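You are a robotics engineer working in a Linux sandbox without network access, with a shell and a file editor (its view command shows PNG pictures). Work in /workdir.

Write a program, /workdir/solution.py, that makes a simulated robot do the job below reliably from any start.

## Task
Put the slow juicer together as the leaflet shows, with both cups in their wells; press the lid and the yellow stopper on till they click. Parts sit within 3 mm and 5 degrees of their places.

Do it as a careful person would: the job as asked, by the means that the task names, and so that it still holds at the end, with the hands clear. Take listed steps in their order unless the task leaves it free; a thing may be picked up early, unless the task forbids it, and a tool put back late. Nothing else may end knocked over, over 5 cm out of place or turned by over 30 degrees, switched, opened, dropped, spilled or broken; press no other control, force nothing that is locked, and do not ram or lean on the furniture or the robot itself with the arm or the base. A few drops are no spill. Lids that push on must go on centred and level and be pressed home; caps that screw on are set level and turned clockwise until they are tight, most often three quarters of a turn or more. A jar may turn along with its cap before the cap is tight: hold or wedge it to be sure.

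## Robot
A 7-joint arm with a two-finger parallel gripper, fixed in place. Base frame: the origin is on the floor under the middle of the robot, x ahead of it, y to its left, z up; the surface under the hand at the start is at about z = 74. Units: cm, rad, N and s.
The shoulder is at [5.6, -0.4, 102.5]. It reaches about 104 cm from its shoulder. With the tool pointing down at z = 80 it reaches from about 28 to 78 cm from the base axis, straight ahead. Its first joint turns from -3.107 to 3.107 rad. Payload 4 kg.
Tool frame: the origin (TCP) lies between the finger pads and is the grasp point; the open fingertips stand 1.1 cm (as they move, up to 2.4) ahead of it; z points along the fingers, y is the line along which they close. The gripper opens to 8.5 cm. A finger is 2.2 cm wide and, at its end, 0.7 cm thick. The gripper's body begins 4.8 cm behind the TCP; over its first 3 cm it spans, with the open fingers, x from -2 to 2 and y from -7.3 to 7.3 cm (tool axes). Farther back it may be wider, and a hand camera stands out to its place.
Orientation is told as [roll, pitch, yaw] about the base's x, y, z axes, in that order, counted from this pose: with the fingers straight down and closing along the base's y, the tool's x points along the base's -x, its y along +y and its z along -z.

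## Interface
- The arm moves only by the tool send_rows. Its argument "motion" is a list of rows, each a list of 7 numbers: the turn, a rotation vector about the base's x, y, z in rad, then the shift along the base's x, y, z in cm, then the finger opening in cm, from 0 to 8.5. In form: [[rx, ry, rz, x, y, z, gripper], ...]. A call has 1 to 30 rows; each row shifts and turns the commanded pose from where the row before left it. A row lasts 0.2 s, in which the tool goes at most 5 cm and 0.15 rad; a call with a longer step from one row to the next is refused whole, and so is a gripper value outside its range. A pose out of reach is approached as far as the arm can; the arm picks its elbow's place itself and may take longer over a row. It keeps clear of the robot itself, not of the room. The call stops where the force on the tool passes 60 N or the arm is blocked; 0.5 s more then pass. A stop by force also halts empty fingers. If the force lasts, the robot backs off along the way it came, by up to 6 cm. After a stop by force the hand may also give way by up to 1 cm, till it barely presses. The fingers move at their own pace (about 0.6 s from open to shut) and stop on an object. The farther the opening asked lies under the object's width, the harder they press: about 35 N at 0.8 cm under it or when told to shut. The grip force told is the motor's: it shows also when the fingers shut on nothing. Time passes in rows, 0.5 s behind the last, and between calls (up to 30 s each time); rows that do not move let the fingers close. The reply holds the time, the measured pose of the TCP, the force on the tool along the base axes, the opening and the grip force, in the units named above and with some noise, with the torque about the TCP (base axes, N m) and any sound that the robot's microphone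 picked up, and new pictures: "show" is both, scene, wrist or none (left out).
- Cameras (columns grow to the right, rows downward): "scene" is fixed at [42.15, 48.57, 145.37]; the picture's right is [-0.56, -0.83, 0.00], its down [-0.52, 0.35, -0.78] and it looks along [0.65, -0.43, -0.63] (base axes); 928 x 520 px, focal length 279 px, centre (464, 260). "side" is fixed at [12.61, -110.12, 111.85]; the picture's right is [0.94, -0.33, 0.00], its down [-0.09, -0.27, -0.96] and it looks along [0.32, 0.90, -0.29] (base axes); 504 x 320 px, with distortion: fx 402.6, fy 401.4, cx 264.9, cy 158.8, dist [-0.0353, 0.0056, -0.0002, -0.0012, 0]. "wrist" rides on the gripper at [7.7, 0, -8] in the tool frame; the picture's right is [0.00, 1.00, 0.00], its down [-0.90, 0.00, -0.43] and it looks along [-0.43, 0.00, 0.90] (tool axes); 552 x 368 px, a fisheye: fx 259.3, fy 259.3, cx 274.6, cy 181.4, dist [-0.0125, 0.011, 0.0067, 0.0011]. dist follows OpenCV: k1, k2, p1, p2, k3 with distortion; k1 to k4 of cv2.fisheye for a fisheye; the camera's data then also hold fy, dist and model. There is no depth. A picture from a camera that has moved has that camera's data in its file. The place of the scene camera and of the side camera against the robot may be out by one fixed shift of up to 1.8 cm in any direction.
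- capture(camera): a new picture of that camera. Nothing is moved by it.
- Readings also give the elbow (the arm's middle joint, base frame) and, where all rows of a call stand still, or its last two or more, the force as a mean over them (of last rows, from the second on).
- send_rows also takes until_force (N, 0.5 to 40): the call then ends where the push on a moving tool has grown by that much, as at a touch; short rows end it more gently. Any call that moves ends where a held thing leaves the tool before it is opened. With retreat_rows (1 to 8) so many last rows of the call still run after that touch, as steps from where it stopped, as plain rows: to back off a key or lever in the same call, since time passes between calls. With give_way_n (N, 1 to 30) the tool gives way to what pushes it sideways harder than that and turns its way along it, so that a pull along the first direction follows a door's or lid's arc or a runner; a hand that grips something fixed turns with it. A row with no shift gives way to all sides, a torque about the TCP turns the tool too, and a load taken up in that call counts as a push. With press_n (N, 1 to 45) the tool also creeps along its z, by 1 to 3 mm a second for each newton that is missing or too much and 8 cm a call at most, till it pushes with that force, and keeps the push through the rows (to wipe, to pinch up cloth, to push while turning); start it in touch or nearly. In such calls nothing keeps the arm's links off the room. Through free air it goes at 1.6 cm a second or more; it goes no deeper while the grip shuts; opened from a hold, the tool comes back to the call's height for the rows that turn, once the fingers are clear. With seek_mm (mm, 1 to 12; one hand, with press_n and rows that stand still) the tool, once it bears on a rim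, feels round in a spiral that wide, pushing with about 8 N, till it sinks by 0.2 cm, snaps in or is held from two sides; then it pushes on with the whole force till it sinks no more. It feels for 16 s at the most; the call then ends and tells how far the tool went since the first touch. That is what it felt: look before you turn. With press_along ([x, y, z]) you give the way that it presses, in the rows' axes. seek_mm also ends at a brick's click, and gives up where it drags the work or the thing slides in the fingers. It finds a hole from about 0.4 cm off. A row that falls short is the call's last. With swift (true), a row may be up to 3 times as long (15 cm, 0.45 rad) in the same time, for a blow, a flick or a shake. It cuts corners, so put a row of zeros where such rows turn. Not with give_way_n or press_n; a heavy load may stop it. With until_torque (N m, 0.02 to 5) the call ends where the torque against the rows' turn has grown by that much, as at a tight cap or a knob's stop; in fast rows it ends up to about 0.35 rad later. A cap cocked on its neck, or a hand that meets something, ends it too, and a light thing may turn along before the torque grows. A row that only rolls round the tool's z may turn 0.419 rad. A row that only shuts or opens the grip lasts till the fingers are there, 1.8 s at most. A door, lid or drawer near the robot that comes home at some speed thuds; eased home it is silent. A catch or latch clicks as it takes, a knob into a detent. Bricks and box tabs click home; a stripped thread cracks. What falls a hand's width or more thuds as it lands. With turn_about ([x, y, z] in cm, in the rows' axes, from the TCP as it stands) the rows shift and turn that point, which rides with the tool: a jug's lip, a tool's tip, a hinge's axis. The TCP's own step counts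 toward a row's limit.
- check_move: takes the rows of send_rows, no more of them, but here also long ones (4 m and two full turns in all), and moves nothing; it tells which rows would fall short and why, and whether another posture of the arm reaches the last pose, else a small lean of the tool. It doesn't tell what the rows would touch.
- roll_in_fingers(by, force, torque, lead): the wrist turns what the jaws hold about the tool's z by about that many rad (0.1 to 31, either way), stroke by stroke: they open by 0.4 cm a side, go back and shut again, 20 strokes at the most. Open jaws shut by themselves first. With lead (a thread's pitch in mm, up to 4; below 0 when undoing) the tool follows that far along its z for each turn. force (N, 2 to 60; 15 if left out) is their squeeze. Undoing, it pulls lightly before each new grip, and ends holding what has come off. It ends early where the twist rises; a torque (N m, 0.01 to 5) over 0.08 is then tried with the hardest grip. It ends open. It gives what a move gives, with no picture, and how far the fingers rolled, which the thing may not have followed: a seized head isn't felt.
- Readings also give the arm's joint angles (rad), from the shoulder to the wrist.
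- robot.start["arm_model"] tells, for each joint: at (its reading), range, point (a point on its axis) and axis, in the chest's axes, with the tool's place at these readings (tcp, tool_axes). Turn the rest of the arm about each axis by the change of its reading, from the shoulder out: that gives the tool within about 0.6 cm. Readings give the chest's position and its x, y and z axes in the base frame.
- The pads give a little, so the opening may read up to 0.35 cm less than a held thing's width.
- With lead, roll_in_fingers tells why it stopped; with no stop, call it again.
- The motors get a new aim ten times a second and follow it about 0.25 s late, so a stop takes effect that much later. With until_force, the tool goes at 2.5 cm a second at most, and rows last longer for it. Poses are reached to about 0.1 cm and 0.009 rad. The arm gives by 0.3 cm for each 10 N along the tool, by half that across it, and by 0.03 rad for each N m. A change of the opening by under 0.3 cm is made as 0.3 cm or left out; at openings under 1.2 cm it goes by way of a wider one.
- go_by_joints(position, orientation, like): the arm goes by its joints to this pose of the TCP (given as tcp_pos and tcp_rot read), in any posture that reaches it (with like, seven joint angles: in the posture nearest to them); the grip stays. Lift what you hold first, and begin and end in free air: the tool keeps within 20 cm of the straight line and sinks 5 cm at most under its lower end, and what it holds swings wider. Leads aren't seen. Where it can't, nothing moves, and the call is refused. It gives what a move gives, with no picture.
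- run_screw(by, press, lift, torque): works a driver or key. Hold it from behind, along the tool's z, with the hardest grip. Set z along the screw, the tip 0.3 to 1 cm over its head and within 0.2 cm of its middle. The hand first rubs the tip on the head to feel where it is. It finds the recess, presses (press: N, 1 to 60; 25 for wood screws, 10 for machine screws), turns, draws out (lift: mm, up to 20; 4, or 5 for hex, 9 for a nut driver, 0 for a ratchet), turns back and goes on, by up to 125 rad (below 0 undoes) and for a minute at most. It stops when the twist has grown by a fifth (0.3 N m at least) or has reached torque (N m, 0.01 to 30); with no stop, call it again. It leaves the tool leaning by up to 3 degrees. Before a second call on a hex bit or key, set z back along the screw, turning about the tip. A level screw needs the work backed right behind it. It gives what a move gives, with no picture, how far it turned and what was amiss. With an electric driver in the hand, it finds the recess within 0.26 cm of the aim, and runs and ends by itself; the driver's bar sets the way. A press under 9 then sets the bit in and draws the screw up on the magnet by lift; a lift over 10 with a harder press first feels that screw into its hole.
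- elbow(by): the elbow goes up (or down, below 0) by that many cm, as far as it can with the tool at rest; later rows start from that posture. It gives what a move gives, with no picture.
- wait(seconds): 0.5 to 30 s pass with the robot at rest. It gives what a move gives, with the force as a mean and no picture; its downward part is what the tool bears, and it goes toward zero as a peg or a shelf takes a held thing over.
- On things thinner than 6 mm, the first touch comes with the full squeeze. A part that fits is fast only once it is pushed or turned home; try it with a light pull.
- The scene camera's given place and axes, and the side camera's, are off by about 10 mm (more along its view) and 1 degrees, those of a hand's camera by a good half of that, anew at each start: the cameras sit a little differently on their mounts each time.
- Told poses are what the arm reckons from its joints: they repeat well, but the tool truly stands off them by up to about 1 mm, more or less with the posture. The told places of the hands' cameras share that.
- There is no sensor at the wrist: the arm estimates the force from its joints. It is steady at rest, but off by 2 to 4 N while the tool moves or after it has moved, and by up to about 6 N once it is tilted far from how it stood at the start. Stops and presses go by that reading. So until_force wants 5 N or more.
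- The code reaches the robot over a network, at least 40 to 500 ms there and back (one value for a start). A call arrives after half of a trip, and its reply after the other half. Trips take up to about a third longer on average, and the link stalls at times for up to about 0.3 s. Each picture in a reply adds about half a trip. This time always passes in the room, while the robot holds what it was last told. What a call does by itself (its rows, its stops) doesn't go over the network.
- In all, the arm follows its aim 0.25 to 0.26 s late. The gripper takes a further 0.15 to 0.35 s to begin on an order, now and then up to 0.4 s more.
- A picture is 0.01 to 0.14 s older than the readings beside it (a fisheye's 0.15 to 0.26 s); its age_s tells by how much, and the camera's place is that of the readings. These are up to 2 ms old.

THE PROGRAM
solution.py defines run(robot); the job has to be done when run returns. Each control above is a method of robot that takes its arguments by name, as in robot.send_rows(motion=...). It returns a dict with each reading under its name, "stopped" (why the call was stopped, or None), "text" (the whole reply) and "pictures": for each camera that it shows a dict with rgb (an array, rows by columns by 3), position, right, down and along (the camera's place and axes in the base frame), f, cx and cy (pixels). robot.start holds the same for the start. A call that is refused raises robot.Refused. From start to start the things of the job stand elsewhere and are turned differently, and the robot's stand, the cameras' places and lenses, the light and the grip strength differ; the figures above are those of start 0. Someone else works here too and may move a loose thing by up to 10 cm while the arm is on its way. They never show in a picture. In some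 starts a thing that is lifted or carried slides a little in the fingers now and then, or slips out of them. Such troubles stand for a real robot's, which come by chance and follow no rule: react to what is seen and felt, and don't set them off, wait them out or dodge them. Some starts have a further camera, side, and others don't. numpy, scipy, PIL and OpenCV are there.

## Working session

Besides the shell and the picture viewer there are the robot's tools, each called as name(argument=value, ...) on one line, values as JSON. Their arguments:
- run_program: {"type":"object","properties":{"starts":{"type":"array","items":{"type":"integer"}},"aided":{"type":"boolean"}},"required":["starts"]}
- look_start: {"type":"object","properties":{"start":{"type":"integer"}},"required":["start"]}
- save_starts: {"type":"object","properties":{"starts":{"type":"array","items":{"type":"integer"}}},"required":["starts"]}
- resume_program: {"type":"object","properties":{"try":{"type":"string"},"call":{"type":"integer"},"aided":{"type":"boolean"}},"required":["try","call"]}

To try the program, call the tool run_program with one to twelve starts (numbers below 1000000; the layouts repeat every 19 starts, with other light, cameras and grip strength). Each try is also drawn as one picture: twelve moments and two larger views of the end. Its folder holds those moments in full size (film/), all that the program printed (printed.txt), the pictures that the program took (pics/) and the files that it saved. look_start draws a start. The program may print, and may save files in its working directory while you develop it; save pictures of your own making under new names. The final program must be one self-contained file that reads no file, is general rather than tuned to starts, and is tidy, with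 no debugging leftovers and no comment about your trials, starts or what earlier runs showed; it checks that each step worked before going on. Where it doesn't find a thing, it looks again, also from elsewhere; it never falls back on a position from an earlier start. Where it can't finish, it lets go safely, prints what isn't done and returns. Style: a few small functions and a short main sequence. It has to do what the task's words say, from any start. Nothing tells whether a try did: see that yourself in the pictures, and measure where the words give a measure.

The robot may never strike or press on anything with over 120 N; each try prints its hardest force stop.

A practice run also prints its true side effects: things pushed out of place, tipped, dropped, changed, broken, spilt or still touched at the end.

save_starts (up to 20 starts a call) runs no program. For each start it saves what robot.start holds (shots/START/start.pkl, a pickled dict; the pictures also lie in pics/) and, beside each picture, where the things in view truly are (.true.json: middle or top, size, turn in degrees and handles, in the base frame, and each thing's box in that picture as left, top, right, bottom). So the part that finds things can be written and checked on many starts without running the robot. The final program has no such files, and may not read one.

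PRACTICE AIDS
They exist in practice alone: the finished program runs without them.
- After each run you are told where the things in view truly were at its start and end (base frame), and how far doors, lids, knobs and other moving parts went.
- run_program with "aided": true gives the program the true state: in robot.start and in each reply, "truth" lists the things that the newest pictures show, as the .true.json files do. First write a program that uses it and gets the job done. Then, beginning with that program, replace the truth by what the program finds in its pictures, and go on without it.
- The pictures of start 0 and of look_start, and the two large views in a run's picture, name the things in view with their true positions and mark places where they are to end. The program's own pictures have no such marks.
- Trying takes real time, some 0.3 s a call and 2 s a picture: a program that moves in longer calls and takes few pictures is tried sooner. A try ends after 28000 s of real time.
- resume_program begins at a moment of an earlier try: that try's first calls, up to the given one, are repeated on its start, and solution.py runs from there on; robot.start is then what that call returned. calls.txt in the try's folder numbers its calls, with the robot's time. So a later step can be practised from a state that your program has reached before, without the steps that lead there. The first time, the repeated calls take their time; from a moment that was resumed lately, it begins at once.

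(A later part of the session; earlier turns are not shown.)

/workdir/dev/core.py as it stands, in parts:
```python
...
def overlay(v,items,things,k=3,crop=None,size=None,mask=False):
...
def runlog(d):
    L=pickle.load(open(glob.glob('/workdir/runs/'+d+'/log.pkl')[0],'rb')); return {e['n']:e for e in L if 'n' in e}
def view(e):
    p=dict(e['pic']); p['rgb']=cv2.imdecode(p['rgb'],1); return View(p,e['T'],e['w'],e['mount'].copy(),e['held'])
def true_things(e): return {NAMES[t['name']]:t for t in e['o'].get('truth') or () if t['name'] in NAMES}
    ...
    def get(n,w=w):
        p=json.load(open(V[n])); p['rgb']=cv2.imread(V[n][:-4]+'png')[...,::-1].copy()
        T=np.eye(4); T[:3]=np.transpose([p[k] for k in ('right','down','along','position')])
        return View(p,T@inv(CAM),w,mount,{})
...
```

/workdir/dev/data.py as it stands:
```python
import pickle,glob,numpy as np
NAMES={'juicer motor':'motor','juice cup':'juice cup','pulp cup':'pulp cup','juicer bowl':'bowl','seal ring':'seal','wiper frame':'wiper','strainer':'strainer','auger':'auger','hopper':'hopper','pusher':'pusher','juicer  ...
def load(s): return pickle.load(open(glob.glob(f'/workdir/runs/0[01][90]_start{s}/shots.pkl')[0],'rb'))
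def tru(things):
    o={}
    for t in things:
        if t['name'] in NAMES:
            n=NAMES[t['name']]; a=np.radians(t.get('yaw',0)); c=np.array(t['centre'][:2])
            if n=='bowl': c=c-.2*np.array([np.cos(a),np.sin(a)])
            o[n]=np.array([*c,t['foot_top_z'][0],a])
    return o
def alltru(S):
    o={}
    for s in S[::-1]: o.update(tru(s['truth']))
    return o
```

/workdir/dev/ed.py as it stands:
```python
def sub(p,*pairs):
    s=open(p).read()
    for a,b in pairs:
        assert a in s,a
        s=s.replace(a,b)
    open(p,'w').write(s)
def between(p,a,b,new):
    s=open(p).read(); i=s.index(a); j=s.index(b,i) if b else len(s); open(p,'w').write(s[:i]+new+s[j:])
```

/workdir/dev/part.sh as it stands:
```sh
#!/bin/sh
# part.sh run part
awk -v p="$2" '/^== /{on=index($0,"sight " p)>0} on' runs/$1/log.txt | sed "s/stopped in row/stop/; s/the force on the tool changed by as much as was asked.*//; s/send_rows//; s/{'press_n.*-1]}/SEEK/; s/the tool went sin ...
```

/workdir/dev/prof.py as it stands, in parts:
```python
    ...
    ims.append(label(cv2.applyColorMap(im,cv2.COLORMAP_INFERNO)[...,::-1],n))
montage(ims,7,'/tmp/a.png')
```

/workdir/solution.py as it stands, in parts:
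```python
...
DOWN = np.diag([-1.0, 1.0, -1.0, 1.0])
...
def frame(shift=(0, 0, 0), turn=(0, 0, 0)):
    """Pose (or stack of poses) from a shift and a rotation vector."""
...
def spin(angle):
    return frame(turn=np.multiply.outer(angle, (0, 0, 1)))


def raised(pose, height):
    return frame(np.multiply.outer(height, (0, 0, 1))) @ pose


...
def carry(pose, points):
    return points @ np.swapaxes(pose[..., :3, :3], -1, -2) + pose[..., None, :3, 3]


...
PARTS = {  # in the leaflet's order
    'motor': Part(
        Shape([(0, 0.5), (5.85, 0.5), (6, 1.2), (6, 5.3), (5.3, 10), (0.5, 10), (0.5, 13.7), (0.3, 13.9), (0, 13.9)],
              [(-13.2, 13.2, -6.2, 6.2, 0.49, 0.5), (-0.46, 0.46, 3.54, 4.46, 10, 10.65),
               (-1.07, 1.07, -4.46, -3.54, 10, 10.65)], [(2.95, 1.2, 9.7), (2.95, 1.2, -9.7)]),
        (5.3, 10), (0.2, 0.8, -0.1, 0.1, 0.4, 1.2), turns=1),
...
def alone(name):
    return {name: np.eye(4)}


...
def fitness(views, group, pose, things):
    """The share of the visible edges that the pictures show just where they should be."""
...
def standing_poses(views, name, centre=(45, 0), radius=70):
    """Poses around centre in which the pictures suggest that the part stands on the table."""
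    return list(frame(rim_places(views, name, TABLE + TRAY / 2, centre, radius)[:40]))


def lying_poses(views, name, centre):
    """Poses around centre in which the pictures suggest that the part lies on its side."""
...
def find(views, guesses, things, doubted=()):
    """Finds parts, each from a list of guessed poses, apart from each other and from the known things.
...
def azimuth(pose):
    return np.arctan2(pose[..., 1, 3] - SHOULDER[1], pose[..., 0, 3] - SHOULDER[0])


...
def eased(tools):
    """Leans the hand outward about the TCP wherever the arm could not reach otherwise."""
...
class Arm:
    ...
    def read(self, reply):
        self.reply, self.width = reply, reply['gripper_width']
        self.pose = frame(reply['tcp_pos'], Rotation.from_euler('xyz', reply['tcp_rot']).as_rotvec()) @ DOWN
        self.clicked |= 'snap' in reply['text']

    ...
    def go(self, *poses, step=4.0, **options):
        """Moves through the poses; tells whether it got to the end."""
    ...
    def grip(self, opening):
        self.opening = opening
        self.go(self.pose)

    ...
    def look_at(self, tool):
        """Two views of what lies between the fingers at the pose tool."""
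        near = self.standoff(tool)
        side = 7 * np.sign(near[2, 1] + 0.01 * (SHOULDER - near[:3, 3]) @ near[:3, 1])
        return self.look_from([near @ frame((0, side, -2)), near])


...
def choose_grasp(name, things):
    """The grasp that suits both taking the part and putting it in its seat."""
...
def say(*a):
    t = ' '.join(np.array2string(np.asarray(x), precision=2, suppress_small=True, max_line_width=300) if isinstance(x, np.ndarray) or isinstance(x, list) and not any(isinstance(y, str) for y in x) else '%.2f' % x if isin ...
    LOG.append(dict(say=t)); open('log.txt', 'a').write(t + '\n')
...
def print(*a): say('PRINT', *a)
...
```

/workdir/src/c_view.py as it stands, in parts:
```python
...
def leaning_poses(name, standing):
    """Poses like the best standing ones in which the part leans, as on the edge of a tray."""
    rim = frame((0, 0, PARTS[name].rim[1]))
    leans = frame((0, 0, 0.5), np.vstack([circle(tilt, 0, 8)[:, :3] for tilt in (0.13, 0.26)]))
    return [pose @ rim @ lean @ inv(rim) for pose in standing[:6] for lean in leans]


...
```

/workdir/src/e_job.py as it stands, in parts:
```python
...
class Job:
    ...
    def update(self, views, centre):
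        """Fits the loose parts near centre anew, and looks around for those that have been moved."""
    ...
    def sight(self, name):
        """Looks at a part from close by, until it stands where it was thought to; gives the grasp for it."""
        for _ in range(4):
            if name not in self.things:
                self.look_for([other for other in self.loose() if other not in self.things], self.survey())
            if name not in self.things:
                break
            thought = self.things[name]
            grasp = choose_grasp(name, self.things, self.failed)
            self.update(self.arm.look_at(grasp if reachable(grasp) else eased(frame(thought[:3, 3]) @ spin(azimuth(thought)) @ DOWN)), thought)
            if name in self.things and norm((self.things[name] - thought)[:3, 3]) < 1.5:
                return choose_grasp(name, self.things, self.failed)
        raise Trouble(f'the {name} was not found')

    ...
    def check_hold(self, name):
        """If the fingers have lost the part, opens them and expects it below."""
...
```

```bash
cd /workdir && cat > /tmp/e7.py <<'EOF'
exec(open('/workdir/dev/ed.py').read())
sub('src/e_job.py',("""            grasp = choose_grasp(name, self.things, self.failed)
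            self.update(self.arm.look_at(grasp if reachable(grasp) else eased(frame(thought[:3, 3]) @ spin(azimuth(thought)) @ DOWN)), thought)""",
"""            self.update(self.arm.look_at(eased(choose_grasp(name, self.things, self.failed))), thought)"""))
EOF
python /tmp/e7.py; cat > dev/fault3.py <<'EOF'


# ---- injected faults
DROPPED = set()
_pick = Job.pick
def pick(j, name, leeway):
    _pick(j, name, leeway)
    if name not in DROPPED and np.random.rand() < .6:
        a = j.arm; h = np.random.uniform(1, 5); say('FAULT drop', name, h + 3)
        a.go(eased(raised(a.pose, h)))
        a.grip(min(PARTS[name].width + 0.9, 8.5)); a.go(eased(raised(a.pose, 2))); a.grip(0); DROPPED.add(name); j.check_hold(name)
    DROPPED.add(name)
Job.pick = pick
EOF
./build.sh && cat dev/fault3.py >> solution.py && python -c "import solution"; rm -rf __pycache__; cat > /tmp/t5.py <<'EOF'
exec(open('/workdir/dev/core.py').read())
import time
for run,name,n0 in (('020_start72','strainer',199),('020_start73','pulp cup',30),('020_start70','pulp cup',30),('020_start75','auger',200),('020_start70','juice cup',80),('020_start72','pusher',300)):
    L=runlog(run); caps=[e for e in L.values() if e['call']=='capture' and e['n']>n0 and name in true_things(e) and true_things(e)[name]['tilt']>5 and not e['held']]
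    for es in (caps[:2],caps[-2:]):
        views=[view(e) for e in es]; th={n:p for n,p in es[-1]['things'].items() if n!=name}; tr=true_things(es[-1])[name]; c=tr['centre'][:2]
        t=time.time(); st=standing_poses(views,name,c,13)
        r=find(views,[(name,st),(name,leaning_poses(name,st)),(name,lying_poses(views,name,np.add(c,3)))],th)
        p=r.get(name)
        print(run,name,[e['n'] for e in es],tr['tilt'],'%.0fs'%(time.time()-t),*(() if p is None else (carry(p,np.array([[0,0,PARTS[name].shape.height/2]]))[0]-tr['centre'],np.degrees(np.arccos(min(1,p[2,2]))).round(),round(fitness(views,alone(name),p,th),2))))
EOF
OMP_NUM_THREADS=1 python /tmp/t5.py
```

```text
020_start72 strainer [203, 205] 10 7s [-0.13  0.06 -0.17] 10.0 0.56
020_start72 strainer [233, 236] 10 8s [-0.13 -0.02 -0.13] 10.0 0.55
020_start73 pulp cup [38, 40] 12 3s [-0.06  0.13  0.1 ] 12.0 0.67
020_start73 pulp cup [107, 109] 12 1s
020_start70 pulp cup [43, 45] 16 3s [ 0.05  0.03 -0.  ] 15.0 0.51
020_start70 pulp cup [65, 67] 16 3s [0.07 0.14 0.26] 15.0 0.36
020_start75 auger [246, 248] 17 2s [-0.07  0.16  0.03] 15.0 0.46
020_start75 auger [311, 313] 17 2s [-0.12  0.02 -0.11] 16.0 0.48
020_start70 juice cup [111, 113] 88 3s
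020_start70 juice cup [111, 113] 88 3s
020_start72 pusher [349, 351] 83 1s
020_start72 pusher [373, 377] 83 4s [-0.01 -0.16 -0.11] 83.0 0.32
```

run_program(starts=[68,69,70,72,73,77], aided=true)

```text
start 68: the program ran to its end; ended at 926 s after 423 calls; force stops 0; side effects: none; picture: runs/021_start68/film.png
truly, at the start (base frame, cm): juicer motor middle [46.8, -17.0, 80.9], turned -17.0 degrees; juice cup middle [32.5, -53.2, 78.4], turned -93.0 degrees; pulp cup middle [32.9, 25.2, 78.4], turned -86.0 degrees; juicer bowl middle [53.8, 19.3, 77.4], turned -86.0 degrees; seal ring middle [41.9, -34.1, 74.9], turned -93.0 degrees; wiper frame middle [41.4, 9.2, 77.3], turned -86.0 degrees; strainer middle [54.2, -37.7, 77.8], turned -93.0 degrees; auger middle [41.4, -43.1, 78.1], turned -93.0 degrees; hopper middle [42.0, 23.3, 76.2], turned -86.0 degrees; pusher middle [33.0, -41.7, 78.5], turned -93.0 degrees; juicer lid middle [52.1, -51.1, 78.3], turned -93.0 degrees; spout stopper middle [33.4, -33.7, 75.4], turned -93.0 degrees; blue draining tray middle [44.4, -44.2, 74.6], turned -93.0 degrees
truly, at the end (base frame, cm): juicer motor middle [46.8, -17.0, 80.9], turned -17.0 degrees; juice cup middle [56.0, -19.9, 78.8], turned -58.0 degrees; pulp cup middle [37.6, -14.1, 78.8], turned -174.0 degrees; juicer bowl middle [47.0, -17.2, 87.0], turned -17.0 degrees; seal ring middle [46.8, -17.1, 85.8], turned -159.0 degrees; wiper frame middle [46.8, -17.0, 88.2], turned -103.0 degrees; strainer middle [46.7, -17.1, 88.7], turned -79.0 degrees; auger middle [46.8, -17.0, 89.0], turned -67.0 degrees; hopper middle [46.8, -17.1, 97.3], turned 169.0 degrees; pusher middle [46.8, -17.0, 97.0], turned -56.0 degrees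; juicer lid middle [46.8, -17.1, 93.0], turned -72.0 degrees; spout stopper middle [54.3, -19.5, 87.6], turned -147.0 degrees; teal draining tray middle [45.0, 16.4, 74.6], turned -86.0 degrees

start 69: the program ran to its end; ended at 993 s after 429 calls; force stops 0; side effects: none; picture: runs/021_start69/film.png
truly, at the start (base frame, cm): juicer motor middle [53.5, 37.7, 80.9], turned 22.0 degrees; juice cup middle [74.9, -7.3, 78.4], turned -46.0 degrees; pulp cup middle [15.9, 52.4, 78.4], turned -45.0 degrees; juicer bowl middle [35.5, 61.8, 77.4], turned -45.0 degrees; seal ring middle [67.5, 12.6, 74.9], turned -46.0 degrees; wiper frame middle [30.4, 43.7, 77.3], turned -81.0 degrees; strainer middle [80.8, 20.9, 77.8], turned -127.0 degrees; auger middle [73.7, 6.1, 78.1], turned -46.0 degrees; hopper middle [24.0, 57.0, 76.2], turned -45.0 degrees; pusher middle [66.9, 0.9, 78.5], turned -46.0 degrees; juicer lid middle [86.8, 8.4, 78.3], turned -46.0 degrees; spout stopper middle [61.4, 6.7, 75.4], turned -46.0 degrees
truly, at the end (base frame, cm): juicer motor middle [53.5, 37.7, 80.9], turned 22.0 degrees; juice cup middle [62.4, 41.3, 78.8], turned -6.0 degrees; pulp cup middle [44.4, 34.1, 78.8], turned -77.0 degrees; juicer bowl middle [53.6, 37.7, 87.0], turned 21.0 degrees; seal ring middle [53.4, 37.7, 85.8], turned 49.0 degrees; wiper frame middle [53.4, 37.7, 88.2], turned -69.0 degrees; strainer middle [53.5, 37.6, 88.7], turned -122.0 degrees; auger middle [53.5, 37.7, 89.0], turned 17.0 degrees; hopper middle [53.4, 37.6, 97.3], turned 176.0 degrees; pusher middle [67.1, 23.4, 76.1], turned 19.0 degrees; juicer lid middle [53.5, 37.7, 93.0], turned -19.0 degrees; spout stopper middle [60.8, 40.6, 87.6], turned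 -33.0 degrees; blue draining tray middle [76.6, 7.5, 74.6], turned -46.0 degrees

start 70: the program ran to its end; ended at 300 s after 111 calls; force stops 0; side effects: none; picture: runs/021_start70/film.png
truly, at the start (base frame, cm): juicer motor middle [44.5, -22.9, 80.9], turned -147.0 degrees; juice cup middle [36.0, -65.8, 78.4], turned -82.0 degrees; pulp cup middle [30.2, 25.6, 78.0], turned -80.0 degrees; juicer bowl middle [53.8, 8.6, 77.4], turned -90.0 degrees; seal ring middle [41.8, -45.4, 74.9], turned -82.0 degrees; wiper frame middle [40.8, -0.7, 77.3], turned -90.0 degrees; strainer middle [54.6, -46.7, 77.8], turned -82.0 degrees; auger middle [43.0, -54.3, 78.1], turned -82.0 degrees; hopper middle [42.3, 13.3, 76.2], turned -90.0 degrees; pusher middle [34.5, -54.4, 78.5], turned -82.0 degrees; juicer lid middle [54.9, -60.2, 78.3], turned -82.0 degrees; spout stopper middle [33.4, -46.5, 75.4], turned -82.0 degrees; blue draining tray middle [46.1, -54.9, 74.6], turned -82.0 degrees
truly, at the end (base frame, cm): juicer motor middle [44.5, -22.9, 80.9], turned -147.0 degrees; juice cup middle [36.0, -65.8, 78.4], turned -82.0 degrees; pulp cup middle [27.6, 64.6, 2.8], turned 72.0 degrees; juicer bowl middle [53.8, 8.6, 77.4], turned -90.0 degrees; seal ring middle [41.8, -45.4, 74.9], turned -82.0 degrees; wiper frame middle [40.8, -0.7, 77.3], turned -90.0 degrees; strainer middle [54.6, -46.7, 77.8], turned -82.0 degrees; auger middle [43.0, -54.3, 78.1], turned -82.0 degrees; hopper middle [42.3, 13.3, 76.2], turned -90.0 degrees; pusher middle [34.5, -54.4, 78.5], turned -82.0 degrees; juicer lid middle [54.9, -60.2, 78.3], turned -82.0 degrees; spout stopper middle [33.4, -46.5, 75.4], turned -82.0 degrees; teal draining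 tray middle [44.8, 6.3, 74.6], turned -90.0 degrees

start 72: the program ran to its end; ended at 929 s after 411 calls; force stops 0; side effects: none; picture: runs/021_start72/film.png
truly, at the start (base frame, cm): juicer motor middle [53.1, 28.5, 80.9], turned 62.0 degrees; juice cup middle [70.1, -9.3, 78.4], turned -46.0 degrees; pulp cup middle [10.7, 60.1, 78.0], turned -82.0 degrees; juicer bowl middle [31.9, 58.3, 77.4], turned -45.0 degrees; seal ring middle [62.6, 10.6, 74.9], turned -46.0 degrees; wiper frame middle [29.3, 42.5, 77.3], turned -45.0 degrees; strainer middle [71.4, 15.7, 77.8], turned -158.0 degrees; auger middle [68.9, 4.1, 78.1], turned -46.0 degrees; hopper middle [20.5, 53.5, 76.2], turned -45.0 degrees; pusher middle [62.1, -1.1, 78.5], turned -46.0 degrees; juicer lid middle [82.0, 6.4, 78.3], turned -46.0 degrees; spout stopper middle [56.5, 4.6, 75.4], turned -46.0 degrees; teal draining tray middle [27.2, 50.3, 74.6], turned -45.0 degrees
truly, at the end (base frame, cm): juicer motor middle [53.1, 28.5, 80.9], turned 62.0 degrees; juice cup middle [57.5, 37.0, 78.8], turned 2.0 degrees; pulp cup middle [48.5, 19.8, 78.8], turned -140.0 degrees; juicer bowl middle [53.2, 28.6, 87.0], turned 62.0 degrees; seal ring middle [53.2, 28.4, 85.8], turned -13.0 degrees; wiper frame middle [53.1, 28.5, 88.2], turned -116.0 degrees; strainer middle [53.1, 28.4, 88.7], turned -154.0 degrees; auger middle [53.1, 28.5, 89.0], turned 16.0 degrees; hopper middle [53.1, 28.4, 97.3], turned -156.0 degrees; pusher middle [53.0, 28.4, 97.0], turned -14.0 degrees; juicer lid middle [53.1, 28.4, 93.0], turned -22.0 degrees; spout stopper middle [56.8, 35.4, 87.6], turned 19.0 degrees; blue draining tray middle [71.7, 5.5, 74.6], turned -46.0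 degrees

start 73: the program ran to its end; ended at 1034 s after 500 calls; force stops 0; side effects: none; picture: runs/021_start73/film.png
truly, at the start (base frame, cm): juicer motor middle [42.5, 29.3, 80.9], turned 52.0 degrees; juice cup middle [67.4, -13.1, 78.4], turned -51.0 degrees; pulp cup middle [8.5, 43.8, 78.4], turned 113.0 degrees; juicer bowl middle [26.9, 54.4, 77.4], turned -48.0 degrees; seal ring middle [61.8, 7.5, 74.9], turned -51.0 degrees; wiper frame middle [22.8, 36.7, 77.3], turned 46.0 degrees; strainer middle [73.5, 12.9, 77.8], turned -51.0 degrees; auger middle [67.5, 0.5, 78.1], turned -51.0 degrees; hopper middle [15.2, 50.3, 76.2], turned -48.0 degrees; pusher middle [60.2, -4.1, 78.5], turned -51.0 degrees; juicer lid middle [80.7, 1.5, 78.3], turned -51.0 degrees; spout stopper middle [55.2, 2.2, 75.4], turned -51.0 degrees
truly, at the end (base frame, cm): juicer motor middle [42.5, 29.3, 80.9], turned 52.0 degrees; juice cup middle [48.4, 36.9, 78.8], turned 1.0 degrees; pulp cup middle [36.5, 21.7, 78.8], turned 50.0 degrees; juicer bowl middle [42.6, 29.5, 87.0], turned 52.0 degrees; seal ring middle [42.5, 29.4, 85.8], turned -90.0 degrees; wiper frame middle [42.5, 29.4, 88.2], turned 55.0 degrees; strainer middle [42.6, 29.4, 88.7], turned -6.0 degrees; auger middle [42.5, 29.3, 89.0], turned -28.0 degrees; hopper middle [42.5, 29.3, 97.3], turned -150.0 degrees; pusher middle [42.5, 29.4, 97.0], turned -9.0 degrees; juicer lid middle [42.5, 29.4, 93.0], turned -13.0 degrees; spout stopper middle [47.4, 35.6, 87.6], turned -74.0 degrees; blue draining tray middle [70.4, 1.5, 74.6], turned -51.0 degrees

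start 77: the program ran to its end; ended at 932 s after 479 calls; force stops 0; side effects: none; picture: runs/021_start77/film.png
truly, at the start (base frame, cm): juicer motor middle [46.7, 34.3, 80.9], turned 63.0 degrees; juice cup middle [66.5, -4.2, 78.4], turned -43.0 degrees; pulp cup middle [0.5, 62.8, 78.0], turned -175.0 degrees; juicer bowl middle [27.1, 61.2, 77.4], turned -41.0 degrees; seal ring middle [58.0, 15.4, 74.9], turned -43.0 degrees; wiper frame middle [24.1, 41.6, 77.3], turned -125.0 degrees; strainer middle [67.0, 24.4, 77.8], turned 75.0 degrees; auger middle [64.6, 9.2, 78.1], turned -43.0 degrees; hopper middle [16.0, 55.6, 76.2], turned -41.0 degrees; pusher middle [58.1, 3.7, 78.5], turned -43.0 degrees; juicer lid middle [77.6, 12.2, 78.3], turned -43.0 degrees; spout stopper middle [52.2, 9.2, 75.4], turned -43.0 degrees; blue draining tray middle [67.4, 10.7, 74.6], turned -43.0 degrees
truly, at the end (base frame, cm): juicer motor middle [46.7, 34.3, 80.9], turned 63.0 degrees; juice cup middle [51.1, 42.9, 78.8], turned 6.0 degrees; pulp cup middle [42.3, 25.6, 78.8], turned 120.0 degrees; juicer bowl middle [46.8, 34.4, 87.0], turned 63.0 degrees; seal ring middle [46.7, 34.2, 85.8], turned 19.0 degrees; wiper frame middle [46.8, 34.2, 88.2], turned -115.0 degrees; strainer middle [46.7, 34.2, 88.7], turned 95.0 degrees; auger middle [46.7, 34.3, 89.0], turned 20.0 degrees; hopper middle [46.7, 34.2, 97.3], turned -13.0 degrees; pusher middle [46.8, 34.2, 97.0], turned -7.0 degrees; juicer lid middle [46.7, 34.2, 93.0], turned -9.0 degrees; spout stopper middle [50.3, 41.2, 87.6], turned 17.0 degrees; blue draining tray middle [67.4, 10.8, 74.6], turned -43.0 degrees
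```

```bash
cd /workdir && for s in 68 69 70 72 73 77; do echo "# $s"; grep "PRINT\|FAULT\|Error\|TRUTH\|^find\|== " runs/021_start$s/log.txt | awk '/FAULT/{on=1} on' | sed 's/PRINT Trouble: //; s/ posture.*//; s/== #[0-9]* //; s/find \[[^]]*\]/find/; s/FAULT //' | grep -v "tilt 0/0$\|not in the fingers" | cut -c1-70| uniq | tr '\n' '|'; echo; done
```

```text
# 68
drop pulp cup 6.23|drop bowl 7.85|drop seal 7.40|drop strainer 5.56|drop auger 7.32|find -> 1 err [ 0.1  -0.17  0.25] tilt 1/0|sight auger err [ 0.07 -0.13  0.02] tilt 1/0|drop hopper 7.61|drop pusher 4.58|PRINT The juicer is put together.|
# 69
drop stopper 6.50|drop wiper 5.27|drop strainer 4.36|drop auger 6.81|find -> 1 err [-0.39 -0.51  0.18] tilt 9/0|sight auger err [-0.16 -0.25 -0.02] tilt 3/0|drop hopper 5.79|find -> 1 err [0.12 0.09 0.15] tilt 64/64|sight hopper err [ 0.09 -0.05 -0.28] tilt 64/64|   TRUTH ('pusher', {'name': 'pusher', 'centre': [67.1, 23.4, 76.1], '|the arm was stopped on its way: stopped in row 14: the held thing left|find -> 1 err [-1.64 11.6  -0.37] tilt 86/82|sight pusher err [-1.64 11.6  -0.37] tilt 86/82|the pusher is not between the fingers.|sight pusher err [-1.64 11.6  -0.37] tilt 86/82|the pusher is not between the fingers.|sight pusher err [-1.64 11.6  -0.37] tilt 86/82|the pusher is not between the fingers.|sight pusher err [-1.64 11.6  -0.37] tilt 86/82|the pusher is not between the fingers.|sight pusher err [-1.64 11.6  -0.37] tilt 86/82|the pusher is not between the fingers.|PRINT Not in place: pusher.|
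# 70
drop pulp cup 6.66|find -> 0|the pulp cup was not found.|find -> 0|the pulp cup was not found.|find -> 0|the pulp cup was not found.|find -> 0|the pulp cup was not found.|find -> 0|the pulp cup was not found.|find -> 0|the pulp cup was not found.|PRINT Not in place: pulp cup, juice cup, bowl, stopper, seal, wiper, s|
# 72
drop bowl 4.12|drop stopper 4.70|find -> 1 err [-0.11 -0.02  0.04] tilt 4/0|sight stopper err [-0.14  0.01  0.01] tilt 4/0|drop seal 7.20|drop wiper 4.11|drop strainer 4.80|drop auger 4.09|find -> 1 err [-1.1   0.29  0.28] tilt 16/0|sight auger err [-0.75  0.32  0.02] tilt 10/0|PRINT The juicer is put together.|
# 73
drop pulp cup 6.78|drop juice cup 7.57|the juice cup is not between the fingers.|drop bowl 5.21|drop wiper 5.68|drop strainer 5.71|drop auger 6.57|find -> 1 err [-0.92 -0.23  0.32] tilt 14/0|sight auger err [-0.5  -0.13 -0.03] tilt 7/0|drop lid 7.02|drop hopper 7.24|drop pusher 6.22|find -> 1 err [-3.66 -1.53 -2.11] tilt 81/0|find -> 1 err [ 8.53 11.71 -0.11] tilt 15/0|find -> 1 err [ 8.35 12.95  0.29] tilt 8/0|the pusher was not found.|PRINT The juicer is put together.|
# 77
drop pulp cup 5.46|drop juice cup 6.68|drop bowl 6.78|drop seal 5.89|drop strainer 4.20|drop auger 6.70|find -> 1 err [-0.82  0.3   0.25] tilt 13/0|sight auger err [-0.25  0.22 -0.02] tilt 7/0|drop lid 5.46|the lid is not between the fingers.|drop hopper 4.95|drop pusher 4.64|PRINT The juicer is put together.|
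```

```bash
cd /workdir && dev/part.sh 021_start69 pusher | head -24; cat > /tmp/t6.py <<'EOF'
exec(open('/workdir/dev/core.py').read())
L=runlog('021_start69'); n0=[e['n'] for e in L.values() if 'left the tool' in e['o']['text']][-1]
caps=[e for e in L.values() if e['call']=='capture' and e['n']>n0 and e['kw']['camera']=='wrist']
ims=[]
for e in caps[:9]:
    v=view(e); im=overlay(v,{'pusher':e['things']['pusher']} if 'pusher' in e['things'] else {},{},k=1); cv2.putText(im,str(e['n']),(5,20),0,.6,(255,255,0),2); ims.append(im); print(e['n'],e['T'][:3,3],e['T'][:3,2],true_things(e).get('pusher'))
cv2.imwrite('/tmp/a.png',cv2.resize(np.vstack([np.hstack(ims[i:i+3]) for i in (0,3,6)]),None,fx=.85,fy=.85,interpolation=cv2.INTER_AREA)[...,::-1])
EOF
OMP_NUM_THREADS=1 python /tmp/t6.py
```

```text
== #369 sight pusher err [ 0.06 -0.17  0.1 ] tilt 0/0
   #371 851s  {uf: 8} [66.99  0.69 82.52] F [0.7 2.5 1.2] w 4.48
      sure pusher 0.52
picked w 2.56
   #375 859s  {} [ 60.26  27.58 105.88] F [ 0.   1.8 -0.9] w 0.00 heard: thud stop 14: the held thing left the tool; the commanded pose is now the measured on
   TRUTH ('pusher', {'name': 'pusher', 'centre': [67.1, 23.4, 76.1], 'size': [4.2, 4.2, 8.2], 'yaw': 19.0, 'tilt': 82, 'foot_top_z': [72.7, 79.4]})
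PRINT Trouble: the arm was stopped on its way: stop 14: the held thing left the tool; the commanded pose is now the measured one.
PRINT Trouble: the pusher is not in the fingers.
find ['pusher', 'pusher', 'pusher'] -> 1 err [-1.64 11.6  -0.37] tilt 86/82
== #386 sight pusher err [-1.64 11.6  -0.37] tilt 86/82
   #388 898s  {uf: 8} [61.67 44.17 92.76] F [-1.2 -0.4  2.1] w 4.48 stop 25: 
   #389 900s  {uf: 8} [61.74 44.17 92.64] F [-0.2  0.3 -0.2] w 4.44 stop 4: 
      sure pusher 0.00
PRINT Trouble: the pusher is not between the fingers.
== #395 sight pusher err [-1.64 11.6  -0.37] tilt 86/82
   #397 919s  {uf: 8} [61.76 44.17 92.7 ] F [ 0.8  1.8 -1.2] w 4.44 stop 25: 
   #398 921s  {uf: 8} [61.71 44.09 92.64] F [-0.3  1.3 -0.1] w 4.44 stop 3: 
      sure pusher 0.00
PRINT Trouble: the pusher is not between the fingers.
== #404 sight pusher err [-1.64 11.6  -0.37] tilt 86/82
   #406 940s  {uf: 8} [61.78 44.13 92.71] F [-0.5  1.3  1.4] w 4.44 stop 25: 
   #407 942s  {uf: 8} [61.8  44.07 92.6 ] F [-0.2  0.7  0.6] w 4.44 stop 3: 
      sure pusher 0.00
PRINT Trouble: the pusher is not between the fingers.
376 [67.01  0.72 85.56] [-0. -0. -1.] {'name': 'pusher', 'centre': [67.1, 23.4, 76.1], 'size': [4.2, 4.2, 8.2], 'yaw': 19.0, 'tilt': 82, 'foot_top_z': [72.7, 79.4]}
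380 [ 55.46  33.04 111.94] [ 0.13  0.07 -0.99] {'name': 'pusher', 'centre': [67.1, 23.4, 76.1], 'size': [4.2, 4.2, 8.2], 'yaw': 19.0, 'tilt': 82, 'foot_top_z': [72.7, 79.4]}
382 [ 59.38  27.09 110.03] [ 0.13  0.08 -0.99] {'name': 'pusher', 'centre': [67.1, 23.4, 76.1], 'size': [4.2, 4.2, 8.2], 'yaw': 19.0, 'tilt': 82, 'foot_top_z': [72.7, 79.4]}
384 [ 52.18  45.95 105.44] [ 0.3  -0.23 -0.93] {'name': 'pusher', 'centre': [67.1, 23.4, 76.1], 'size': [4.2, 4.2, 8.2], 'yaw': 19.0, 'tilt': 82, 'foot_top_z': [72.7, 79.4]}
386 [ 59.11  47.96 103.83] [ 0.43 -0.12 -0.9 ] {'name': 'pusher', 'centre': [67.1, 23.4, 76.1], 'size': [4.2, 4.2, 8.2], 'yaw': 19.0, 'tilt': 82, 'foot_top_z': [72.7, 79.4]}
390 [61.74 44.17 92.64] [ 0.29 -0.24 -0.93] {'name': 'pusher', 'centre': [67.1, 23.4, 76.1], 'size': [4.2, 4.2, 8.2], 'yaw': 19.0, 'tilt': 82, 'foot_top_z': [72.7, 79.4]}
393 [ 52.19  46.   105.42] [ 0.3  -0.23 -0.93] {'name': 'pusher', 'centre': [67.1, 23.4, 76.1], 'size': [4.2, 4.2, 8.2], 'yaw': 19.0, 'tilt': 82, 'foot_top_z': [72.7, 79.4]}
395 [ 59.04  47.95 103.92] [ 0.42 -0.12 -0.9 ] {'name': 'pusher', 'centre': [67.1, 23.4, 76.1], 'size': [4.2, 4.2, 8.2], 'yaw': 19.0, 'tilt': 82, 'foot_top_z': [72.7, 79.4]}
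399 [61.71 44.09 92.64] [ 0.3  -0.23 -0.92] {'name': 'pusher', 'centre': [67.1, 23.4, 76.1], 'size': [4.2, 4.2, 8.2], 'yaw': 19.0, 'tilt': 82, 'foot_top_z': [72.7, 79.4]}
```

View /tmp/a.png

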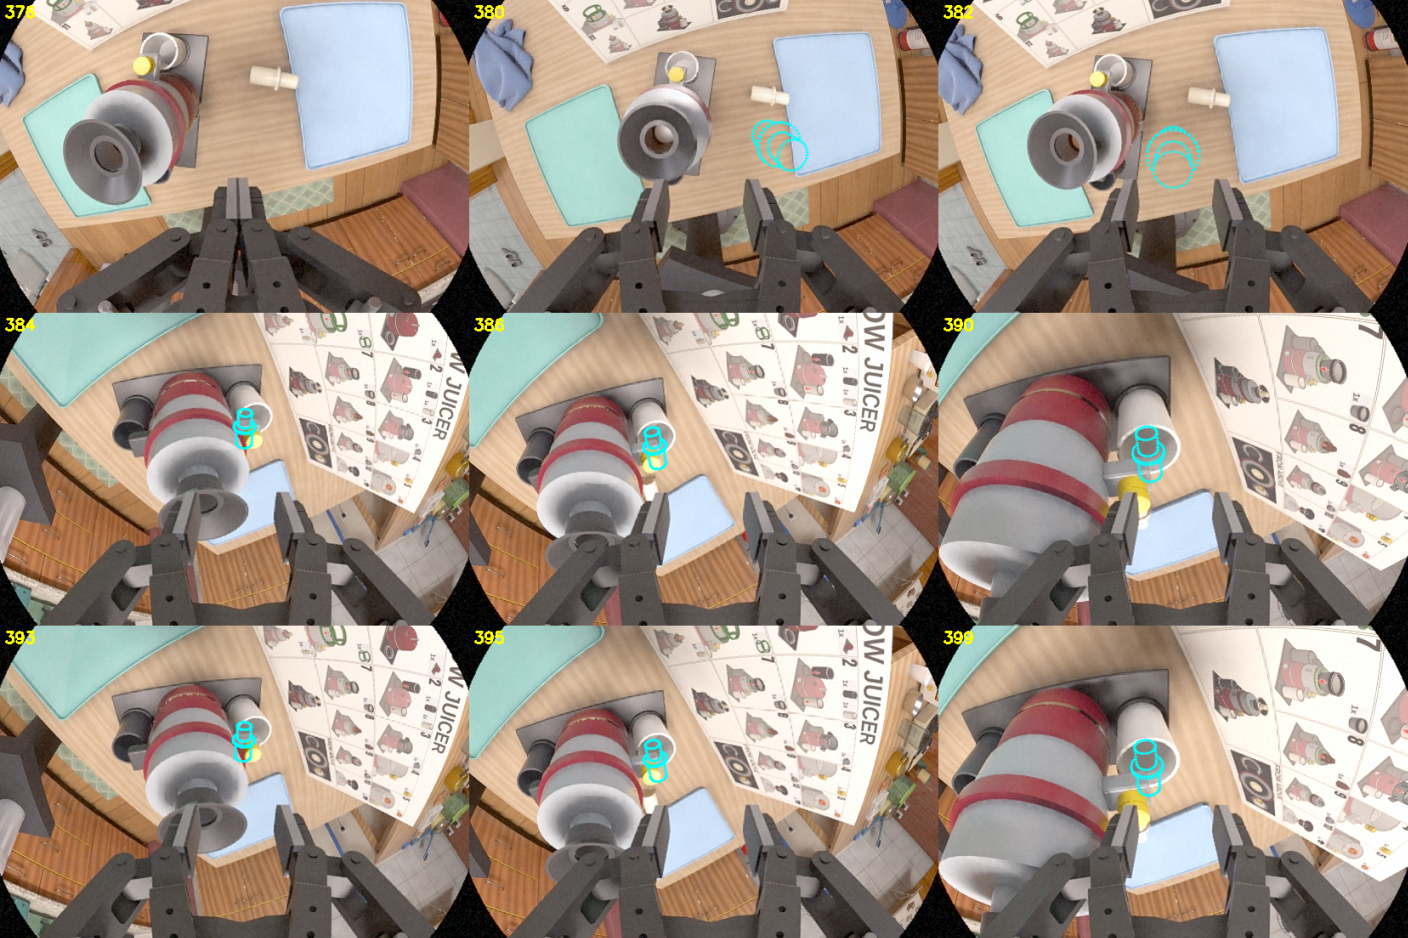

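```bash
cd /workdir; ls; wc -l src/*; cat build.sh; cat src/a_base.py src/b_shapes.py
```

```text
build.sh
dev
pics
runs
shots
solution.py
src
start0
tools_truth.py
  135 src/a_base.py
   72 src/b_shapes.py
  347 src/c_view.py
  243 src/d_arm.py
  291 src/e_job.py
   70 src/z_dev.py
 1158 total
#!/bin/sh
cd /workdir; if [ "$1" = final ]; then cat src/[a-x]_*.py > solution.py; else cat src/[a-z]_*.py > solution.py; fi; python -c "import solution"; rm -rf __pycache__
"""Assembles the slow juicer. Lengths are in cm, angles in rad, poses are 4 x 4 matrices."""
import itertools
from dataclasses import dataclass

import cv2
import numpy as np
from numpy.linalg import inv, norm
from scipy.ndimage import maximum_filter
from scipy.optimize import least_squares
from scipy.spatial.transform import Rotation

TABLE = 74.0
TRAY = 0.4
SHOULDER = np.array([6.0, 0.0, 102.5])
UPPER_ARM, FOREARM = 42.1, 31.4
DOWN = np.diag([-1.0, 1.0, -1.0, 1.0])
SURE = 0.2
OVER_PARTS = 84.5
RANDOM = np.random.default_rng(0)


class Trouble(Exception):
    """A step did not work."""


# ---------------------------------------------------------------- geometry

def frame(shift=(0, 0, 0), turn=(0, 0, 0)):
    """Pose (or stack of poses) from a shift and a rotation vector."""
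    shift, turn = np.broadcast_arrays(np.array(shift, float), np.array(turn, float))
    pose = np.zeros(shift.shape[:-1] + (4, 4))
    pose[..., :3, :3] = Rotation.from_rotvec(turn.copy()).as_matrix()
    pose[..., :3, 3] = shift
    pose[..., 3, 3] = 1
    return pose


def spin(angle):
    return frame(turn=np.multiply.outer(angle, (0, 0, 1)))


def raised(pose, height):
    return frame(np.multiply.outer(height, (0, 0, 1))) @ pose


def backed(tool, distance):
    return tool @ frame(np.multiply.outer(distance, (0, 0, -1)))


def carry(pose, points):
    return points @ np.swapaxes(pose[..., :3, :3], -1, -2) + pose[..., None, :3, 3]


def rotvec(pose):
    return Rotation.from_matrix(pose[..., :3, :3]).as_rotvec()


def wrap(angle):
    return (angle + np.pi) % (2 * np.pi) - np.pi


def circle(radius, z, count, x=0.0):
    angle = (np.arange(count) + 0.5) * 2 * np.pi / count
    cos, sin, zero = np.cos(angle), np.sin(angle), np.zeros(count)
    return np.c_[x + radius * cos, radius * sin, z + zero, -sin, cos, zero]


def line(a, b):
    """Edge points from a to b, each with its direction."""
    length = norm(b - a)
    count = int(2 + 1.2 * length)
    share = (np.arange(count)[:, None] + 0.8) / (count + 0.6)
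    return np.c_[a + share * (b - a), np.tile((b - a) / length, (count, 1))]


def corners(box):
    return np.array(list(itertools.product(*np.reshape(box, (3, 2)))), float)


class Shape:
    """A turned profile of (radius, height) points, with boxes and further rings on it."""
    CELL = 0.05

    def __init__(self, profile, boxes=(), rings=()):
        self.profile = np.array(profile, float)
        self.radius, self.height = self.profile.max(0)
        self.boxes = [np.reshape(box, (3, 2)) for box in boxes]
        course = np.diff((self.profile @ (1, 1j))[np.arange(-1, len(profile) + 1) % len(profile)])
        sharp = abs(np.angle(course[1:] / course[:-1])) > 1
        edges = [circle(r, z, int(24 + 5 * r)) for r, z in self.profile[sharp] if r > 0]
        edges += [circle(r, z, int(24 + 5 * r), x) for r, z, x in rings]
        for box in boxes:
            edges += [line(a, b) for a, b in itertools.combinations(corners(box), 2)
                      if np.count_nonzero(a - b) == 1 and norm(a - b) > 0.75]
        self.fixed_edges = np.vstack(edges)
        self.skin = np.vstack([circle(*(a + share * (b - a)), int(2 + (a[0] + b[0]) * norm(b - a) / 4))[:, :3]
                               for a, b in zip(self.profile, np.roll(self.profile, -1, 0)) for share in (0.3, 0.7)])
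        self.hull = np.vstack([self.fixed_edges[::2, :3], self.skin[::2]])
        self.size = max(self.height, norm(self.hull[:, :2], axis=1).max())
        solid = np.zeros((600, 400), np.uint8)
        cv2.fillPoly(solid, [np.round((self.profile + (0, 6)) / self.CELL).astype(np.int32)], 1)
        outside, inside = (cv2.distanceTransform(m, cv2.DIST_L2, 5) for m in (1 - solid, solid))
        self.field = self.CELL * (outside - np.maximum(inside - 1, 0))

    def top(self, pose):
        return carry(pose, self.hull)[:, 2].max()

    def lying(self):
        """Its pose when it rests on its side, with its middle over the origin."""
        poses = frame(turn=np.outer(np.arange(1.2, 1.9, 0.02), (0, 1, 0))) @ frame((0, 0, -self.height / 2))
        lowest = carry(poses, self.hull)[..., 2].min(1)
        return raised(poses[lowest.argmax()], -lowest.max())

    def distance(self, points):
        """Signed distance of points, given in the shape's own frame."""
        column = np.minimum(np.hypot(points[..., 0], points[..., 1]) / self.CELL + 0.5, 399)
        row = np.clip((points[..., 2] + 6) / self.CELL + 0.5, 0, 599)
        result = self.field[row.astype(int), column.astype(int)]
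        for box in self.boxes:
            result = np.minimum(result, np.maximum(box[:, 0] - points, points - box[:, 1]).max(-1))
        return result

    def edges(self, eye):
        """Sharp edges, and the outlines of the round faces as seen from eye."""
        edges = [self.fixed_edges]
        for (r0, z0), (r1, z1) in zip(self.profile, self.profile[1:]):
            if z1 - z0 > 0.6 and min(r0, r1) > 0:
                cos = (r0 + (r1 - r0) / (z1 - z0) * (eye[2] - z0)) / (np.hypot(*eye[:2]) + 1e-6)
                for side in (-1, 1) if abs(cos) < 0.95 else ():
                    angle = np.arctan2(eye[1], eye[0]) + side * np.arccos(cos)
                    out = np.array([np.cos(angle), np.sin(angle)])
                    edges.append(line(np.r_[r0 * out, z0], np.r_[r1 * out, z1]))
        return np.vstack(edges)


# ---------------------------------------------------------------- the juicer

@dataclass
class Part:
    shape: Shape
    rim: tuple                # radius and height of the ring that shows best from above
    colour: tuple             # least and most of red over green, green over blue, and brightness
    seat: tuple = (0, 0)      # its place in the motor's frame: x and z
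    grip: tuple = (0, 0, 0)   # fingertips' distance from its axis, their height, the lean of its wall
    width: float = 0          # what the fingers close on
    opening: float = 0        # opening to take it and to let go of it
    hover: float = 0          # height over its seat at which it is still clear of the juicer
    onto: str = 'bowl'        # the part that guides it into its place
    turns: int = 0            # in how many ways it fits about its axis; 0 for any
    play: float = 0.3         # how far beside its place it may seem to sit
    clicks: bool = False
    soft: bool = False


CUP = Shape([(0, 0), (2.57, 0.1), (2.89, 8), (2.57, 8), (2.36, 0.4), (0, 0.4)])
POSTS = [(4.65, 5.05, -0.45, 0.45, 0.7, 4.6), (-5.05, -4.65, -0.45, 0.45, 0.7, 4.6),
         (-0.45, 0.45, 4.65, 5.05, 0.7, 4.6), (-0.45, 0.45, -5.05, -4.65, 0.7, 4.6)]
PARTS = {  # in the leaflet's order
    'motor': Part(
        Shape([(0, 0.5), (5.85, 0.5), (6, 1.2), (6, 5.3), (5.3, 10), (0.5, 10), (0.5, 13.7), (0.3, 13.9), (0, 13.9)],
              [(-13.2, 13.2, -6.2, 6.2, 0.49, 0.5), (-0.46, 0.46, 3.54, 4.46, 10, 10.65),
               (-1.07, 1.07, -4.46, -3.54, 10, 10.65)], [(2.95, 1.2, 9.7), (2.95, 1.2, -9.7)]),
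        (5.3, 10), (0.2, 0.8, -0.1, 0.1, 0.4, 1.2), turns=1),
    'pulp cup': Part(
        CUP, (2.89, 8), (-0.12, 0.13, -0.05, 0.13, 0, 0.76), (-9.7, 0.8), (0, 5.3, 0), 5.65, 8, 1.8, 'motor'),
    'juice cup': Part(
        CUP, (2.89, 8), (-0.06, 0.09, -0.05, 0.09, 0.85, 2), (9.7, 0.8), (0, 5.3, 0), 5.65, 8, 1.8, 'motor'),
    'bowl': Part(
        Shape([(0, 0), (5.86, 0.1), (5.9, 6), (5.5, 5.9), (5.5, 1.3), (1, 1.3), (1, 2.2), (0.58, 2.2), (0, 0.1)],
              [(5.8, 9.4, -1.25, 1.25, 1.9, 2.6), (-9, -5.8, -1.58, 1.58, 2.7, 3.4)], [(0.6, 3.4, 7.98)]),
        (5.9, 6), (-0.06, 0.07, -0.04, 0.07, 0.65, 1.3), (0, 10), (5.7, 3.5, 0), 0.5, 3, 5.1, 'motor', turns=1),
    'stopper': Part(
        Shape([(0, 0), (1.11, 0), (1.12, 1.85), (1.07, 2), (0, 2)]),
        (1.1, 1.95), (-0.05, 0.25, 0.14, 1, 0.6, 2), (7.98, 12.6), (0, 0.5, 0), 2.24, 4, 2, clicks=True, soft=True),
    'seal': Part(
        Shape([(1.04, 0.1), (1.88, 0), (1.89, 1.05), (1.04, 1)]),
        (1.89, 1.05), (0.11, 0.7, 0.09, 0.5, 0.5, 1.4), (0, 11.3), (0, 0.2, 0), 3.75, 4.8, 3.6, soft=True),
    'wiper': Part(
        Shape([(4.65, 4.6), (5.05, 4.6), (5.05, 5.8), (4.65, 5.8)], POSTS, [(4.65, 0.65, 0), (5.38, 0.68, 0)]),
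        (5.05, 5.8), (-0.5, -0.12, 0.12, 0.5, 0.5, 1.4), (0, 11.3), (4.85, 4.85, 0), 0.4, 2, 5.2, turns=4, play=0.4),
    'strainer': Part(
        Shape([(2.95, 0), (3.3, 0), (4.3, 5.2), (4.55, 5.2), (4.55, 6.9), (4.05, 6.9), (4.05, 5.2)],
              rings=[(4.05, 5.2, 0)]),
        (4.55, 6.9), (-0.12, 0.09, -0.12, 0.09, 0.45, 0.95), (0, 11.3), (4.3, 5.95, 0), 0.6, 2, 3, play=0.15),
    'auger': Part(
        Shape([(0, 0), (2.63, 0.15), (2.6, 3.8), (2.3, 5.2), (1.55, 6), (1.49, 7.42), (0, 7.42)]),
        (1.49, 7.42), (0.15, 0.35, 0.04, 0.22, 0.45, 0.9), (0, 11.3), (0, 6, 0), 3.15, 5, 4.2, play=0.5),
    'lid': Part(
        Shape([(6, 0), (6.36, 0), (6.4, 1.3), (5.8, 1.35), (5.8, 4.7), (2.2, 4.7), (2.2, 7.8), (1.68, 7.8),
               (1.68, 4.3), (5.5, 4.3)]),
        (5.8, 4.7), (-0.05, 0.1, -0.07, 0.07, 0.65, 1.3), (0, 15.1), (0, 5.1, 0), 4.35, 6.5, 2.5, clicks=True),
    'hopper': Part(
        Shape([(2.25, 0), (2.67, 0), (2.67, 1.75), (4.39, 3.6), (4.08, 3.6), (2.25, 1.8), (1.68, 1.77), (2.25, 1.4)],
              rings=[(2.25, 1.8, 0), (4.08, 3.6, 0)]),
        (4.39, 3.6), (-0.06, 0.1, -0.04, 0.1, 0, 0.8), (0, 21.5), (3.05, 2.35, 0.77), 0.4, 2, 2.6, 'lid'),
    'pusher': Part(
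        Shape([(0, 0), (1.58, 0.2), (1.58, 4.4), (2.1, 4.4), (2.1, 4.8), (1.3, 5.2), (1.29, 7.95), (0, 8.2)]),
        (2.1, 4.8), (-0.05, 0.13, -0.03, 0.14, 0.85, 2), (0, 18.9), (0, 5.7, 0), 2.6, 4.5, 5.2, 'lid'),
}
FLOATING = 'wiper', 'strainer'


def seat(name):
    x, z = PARTS[name].seat
    return frame((x, 0, z))
```

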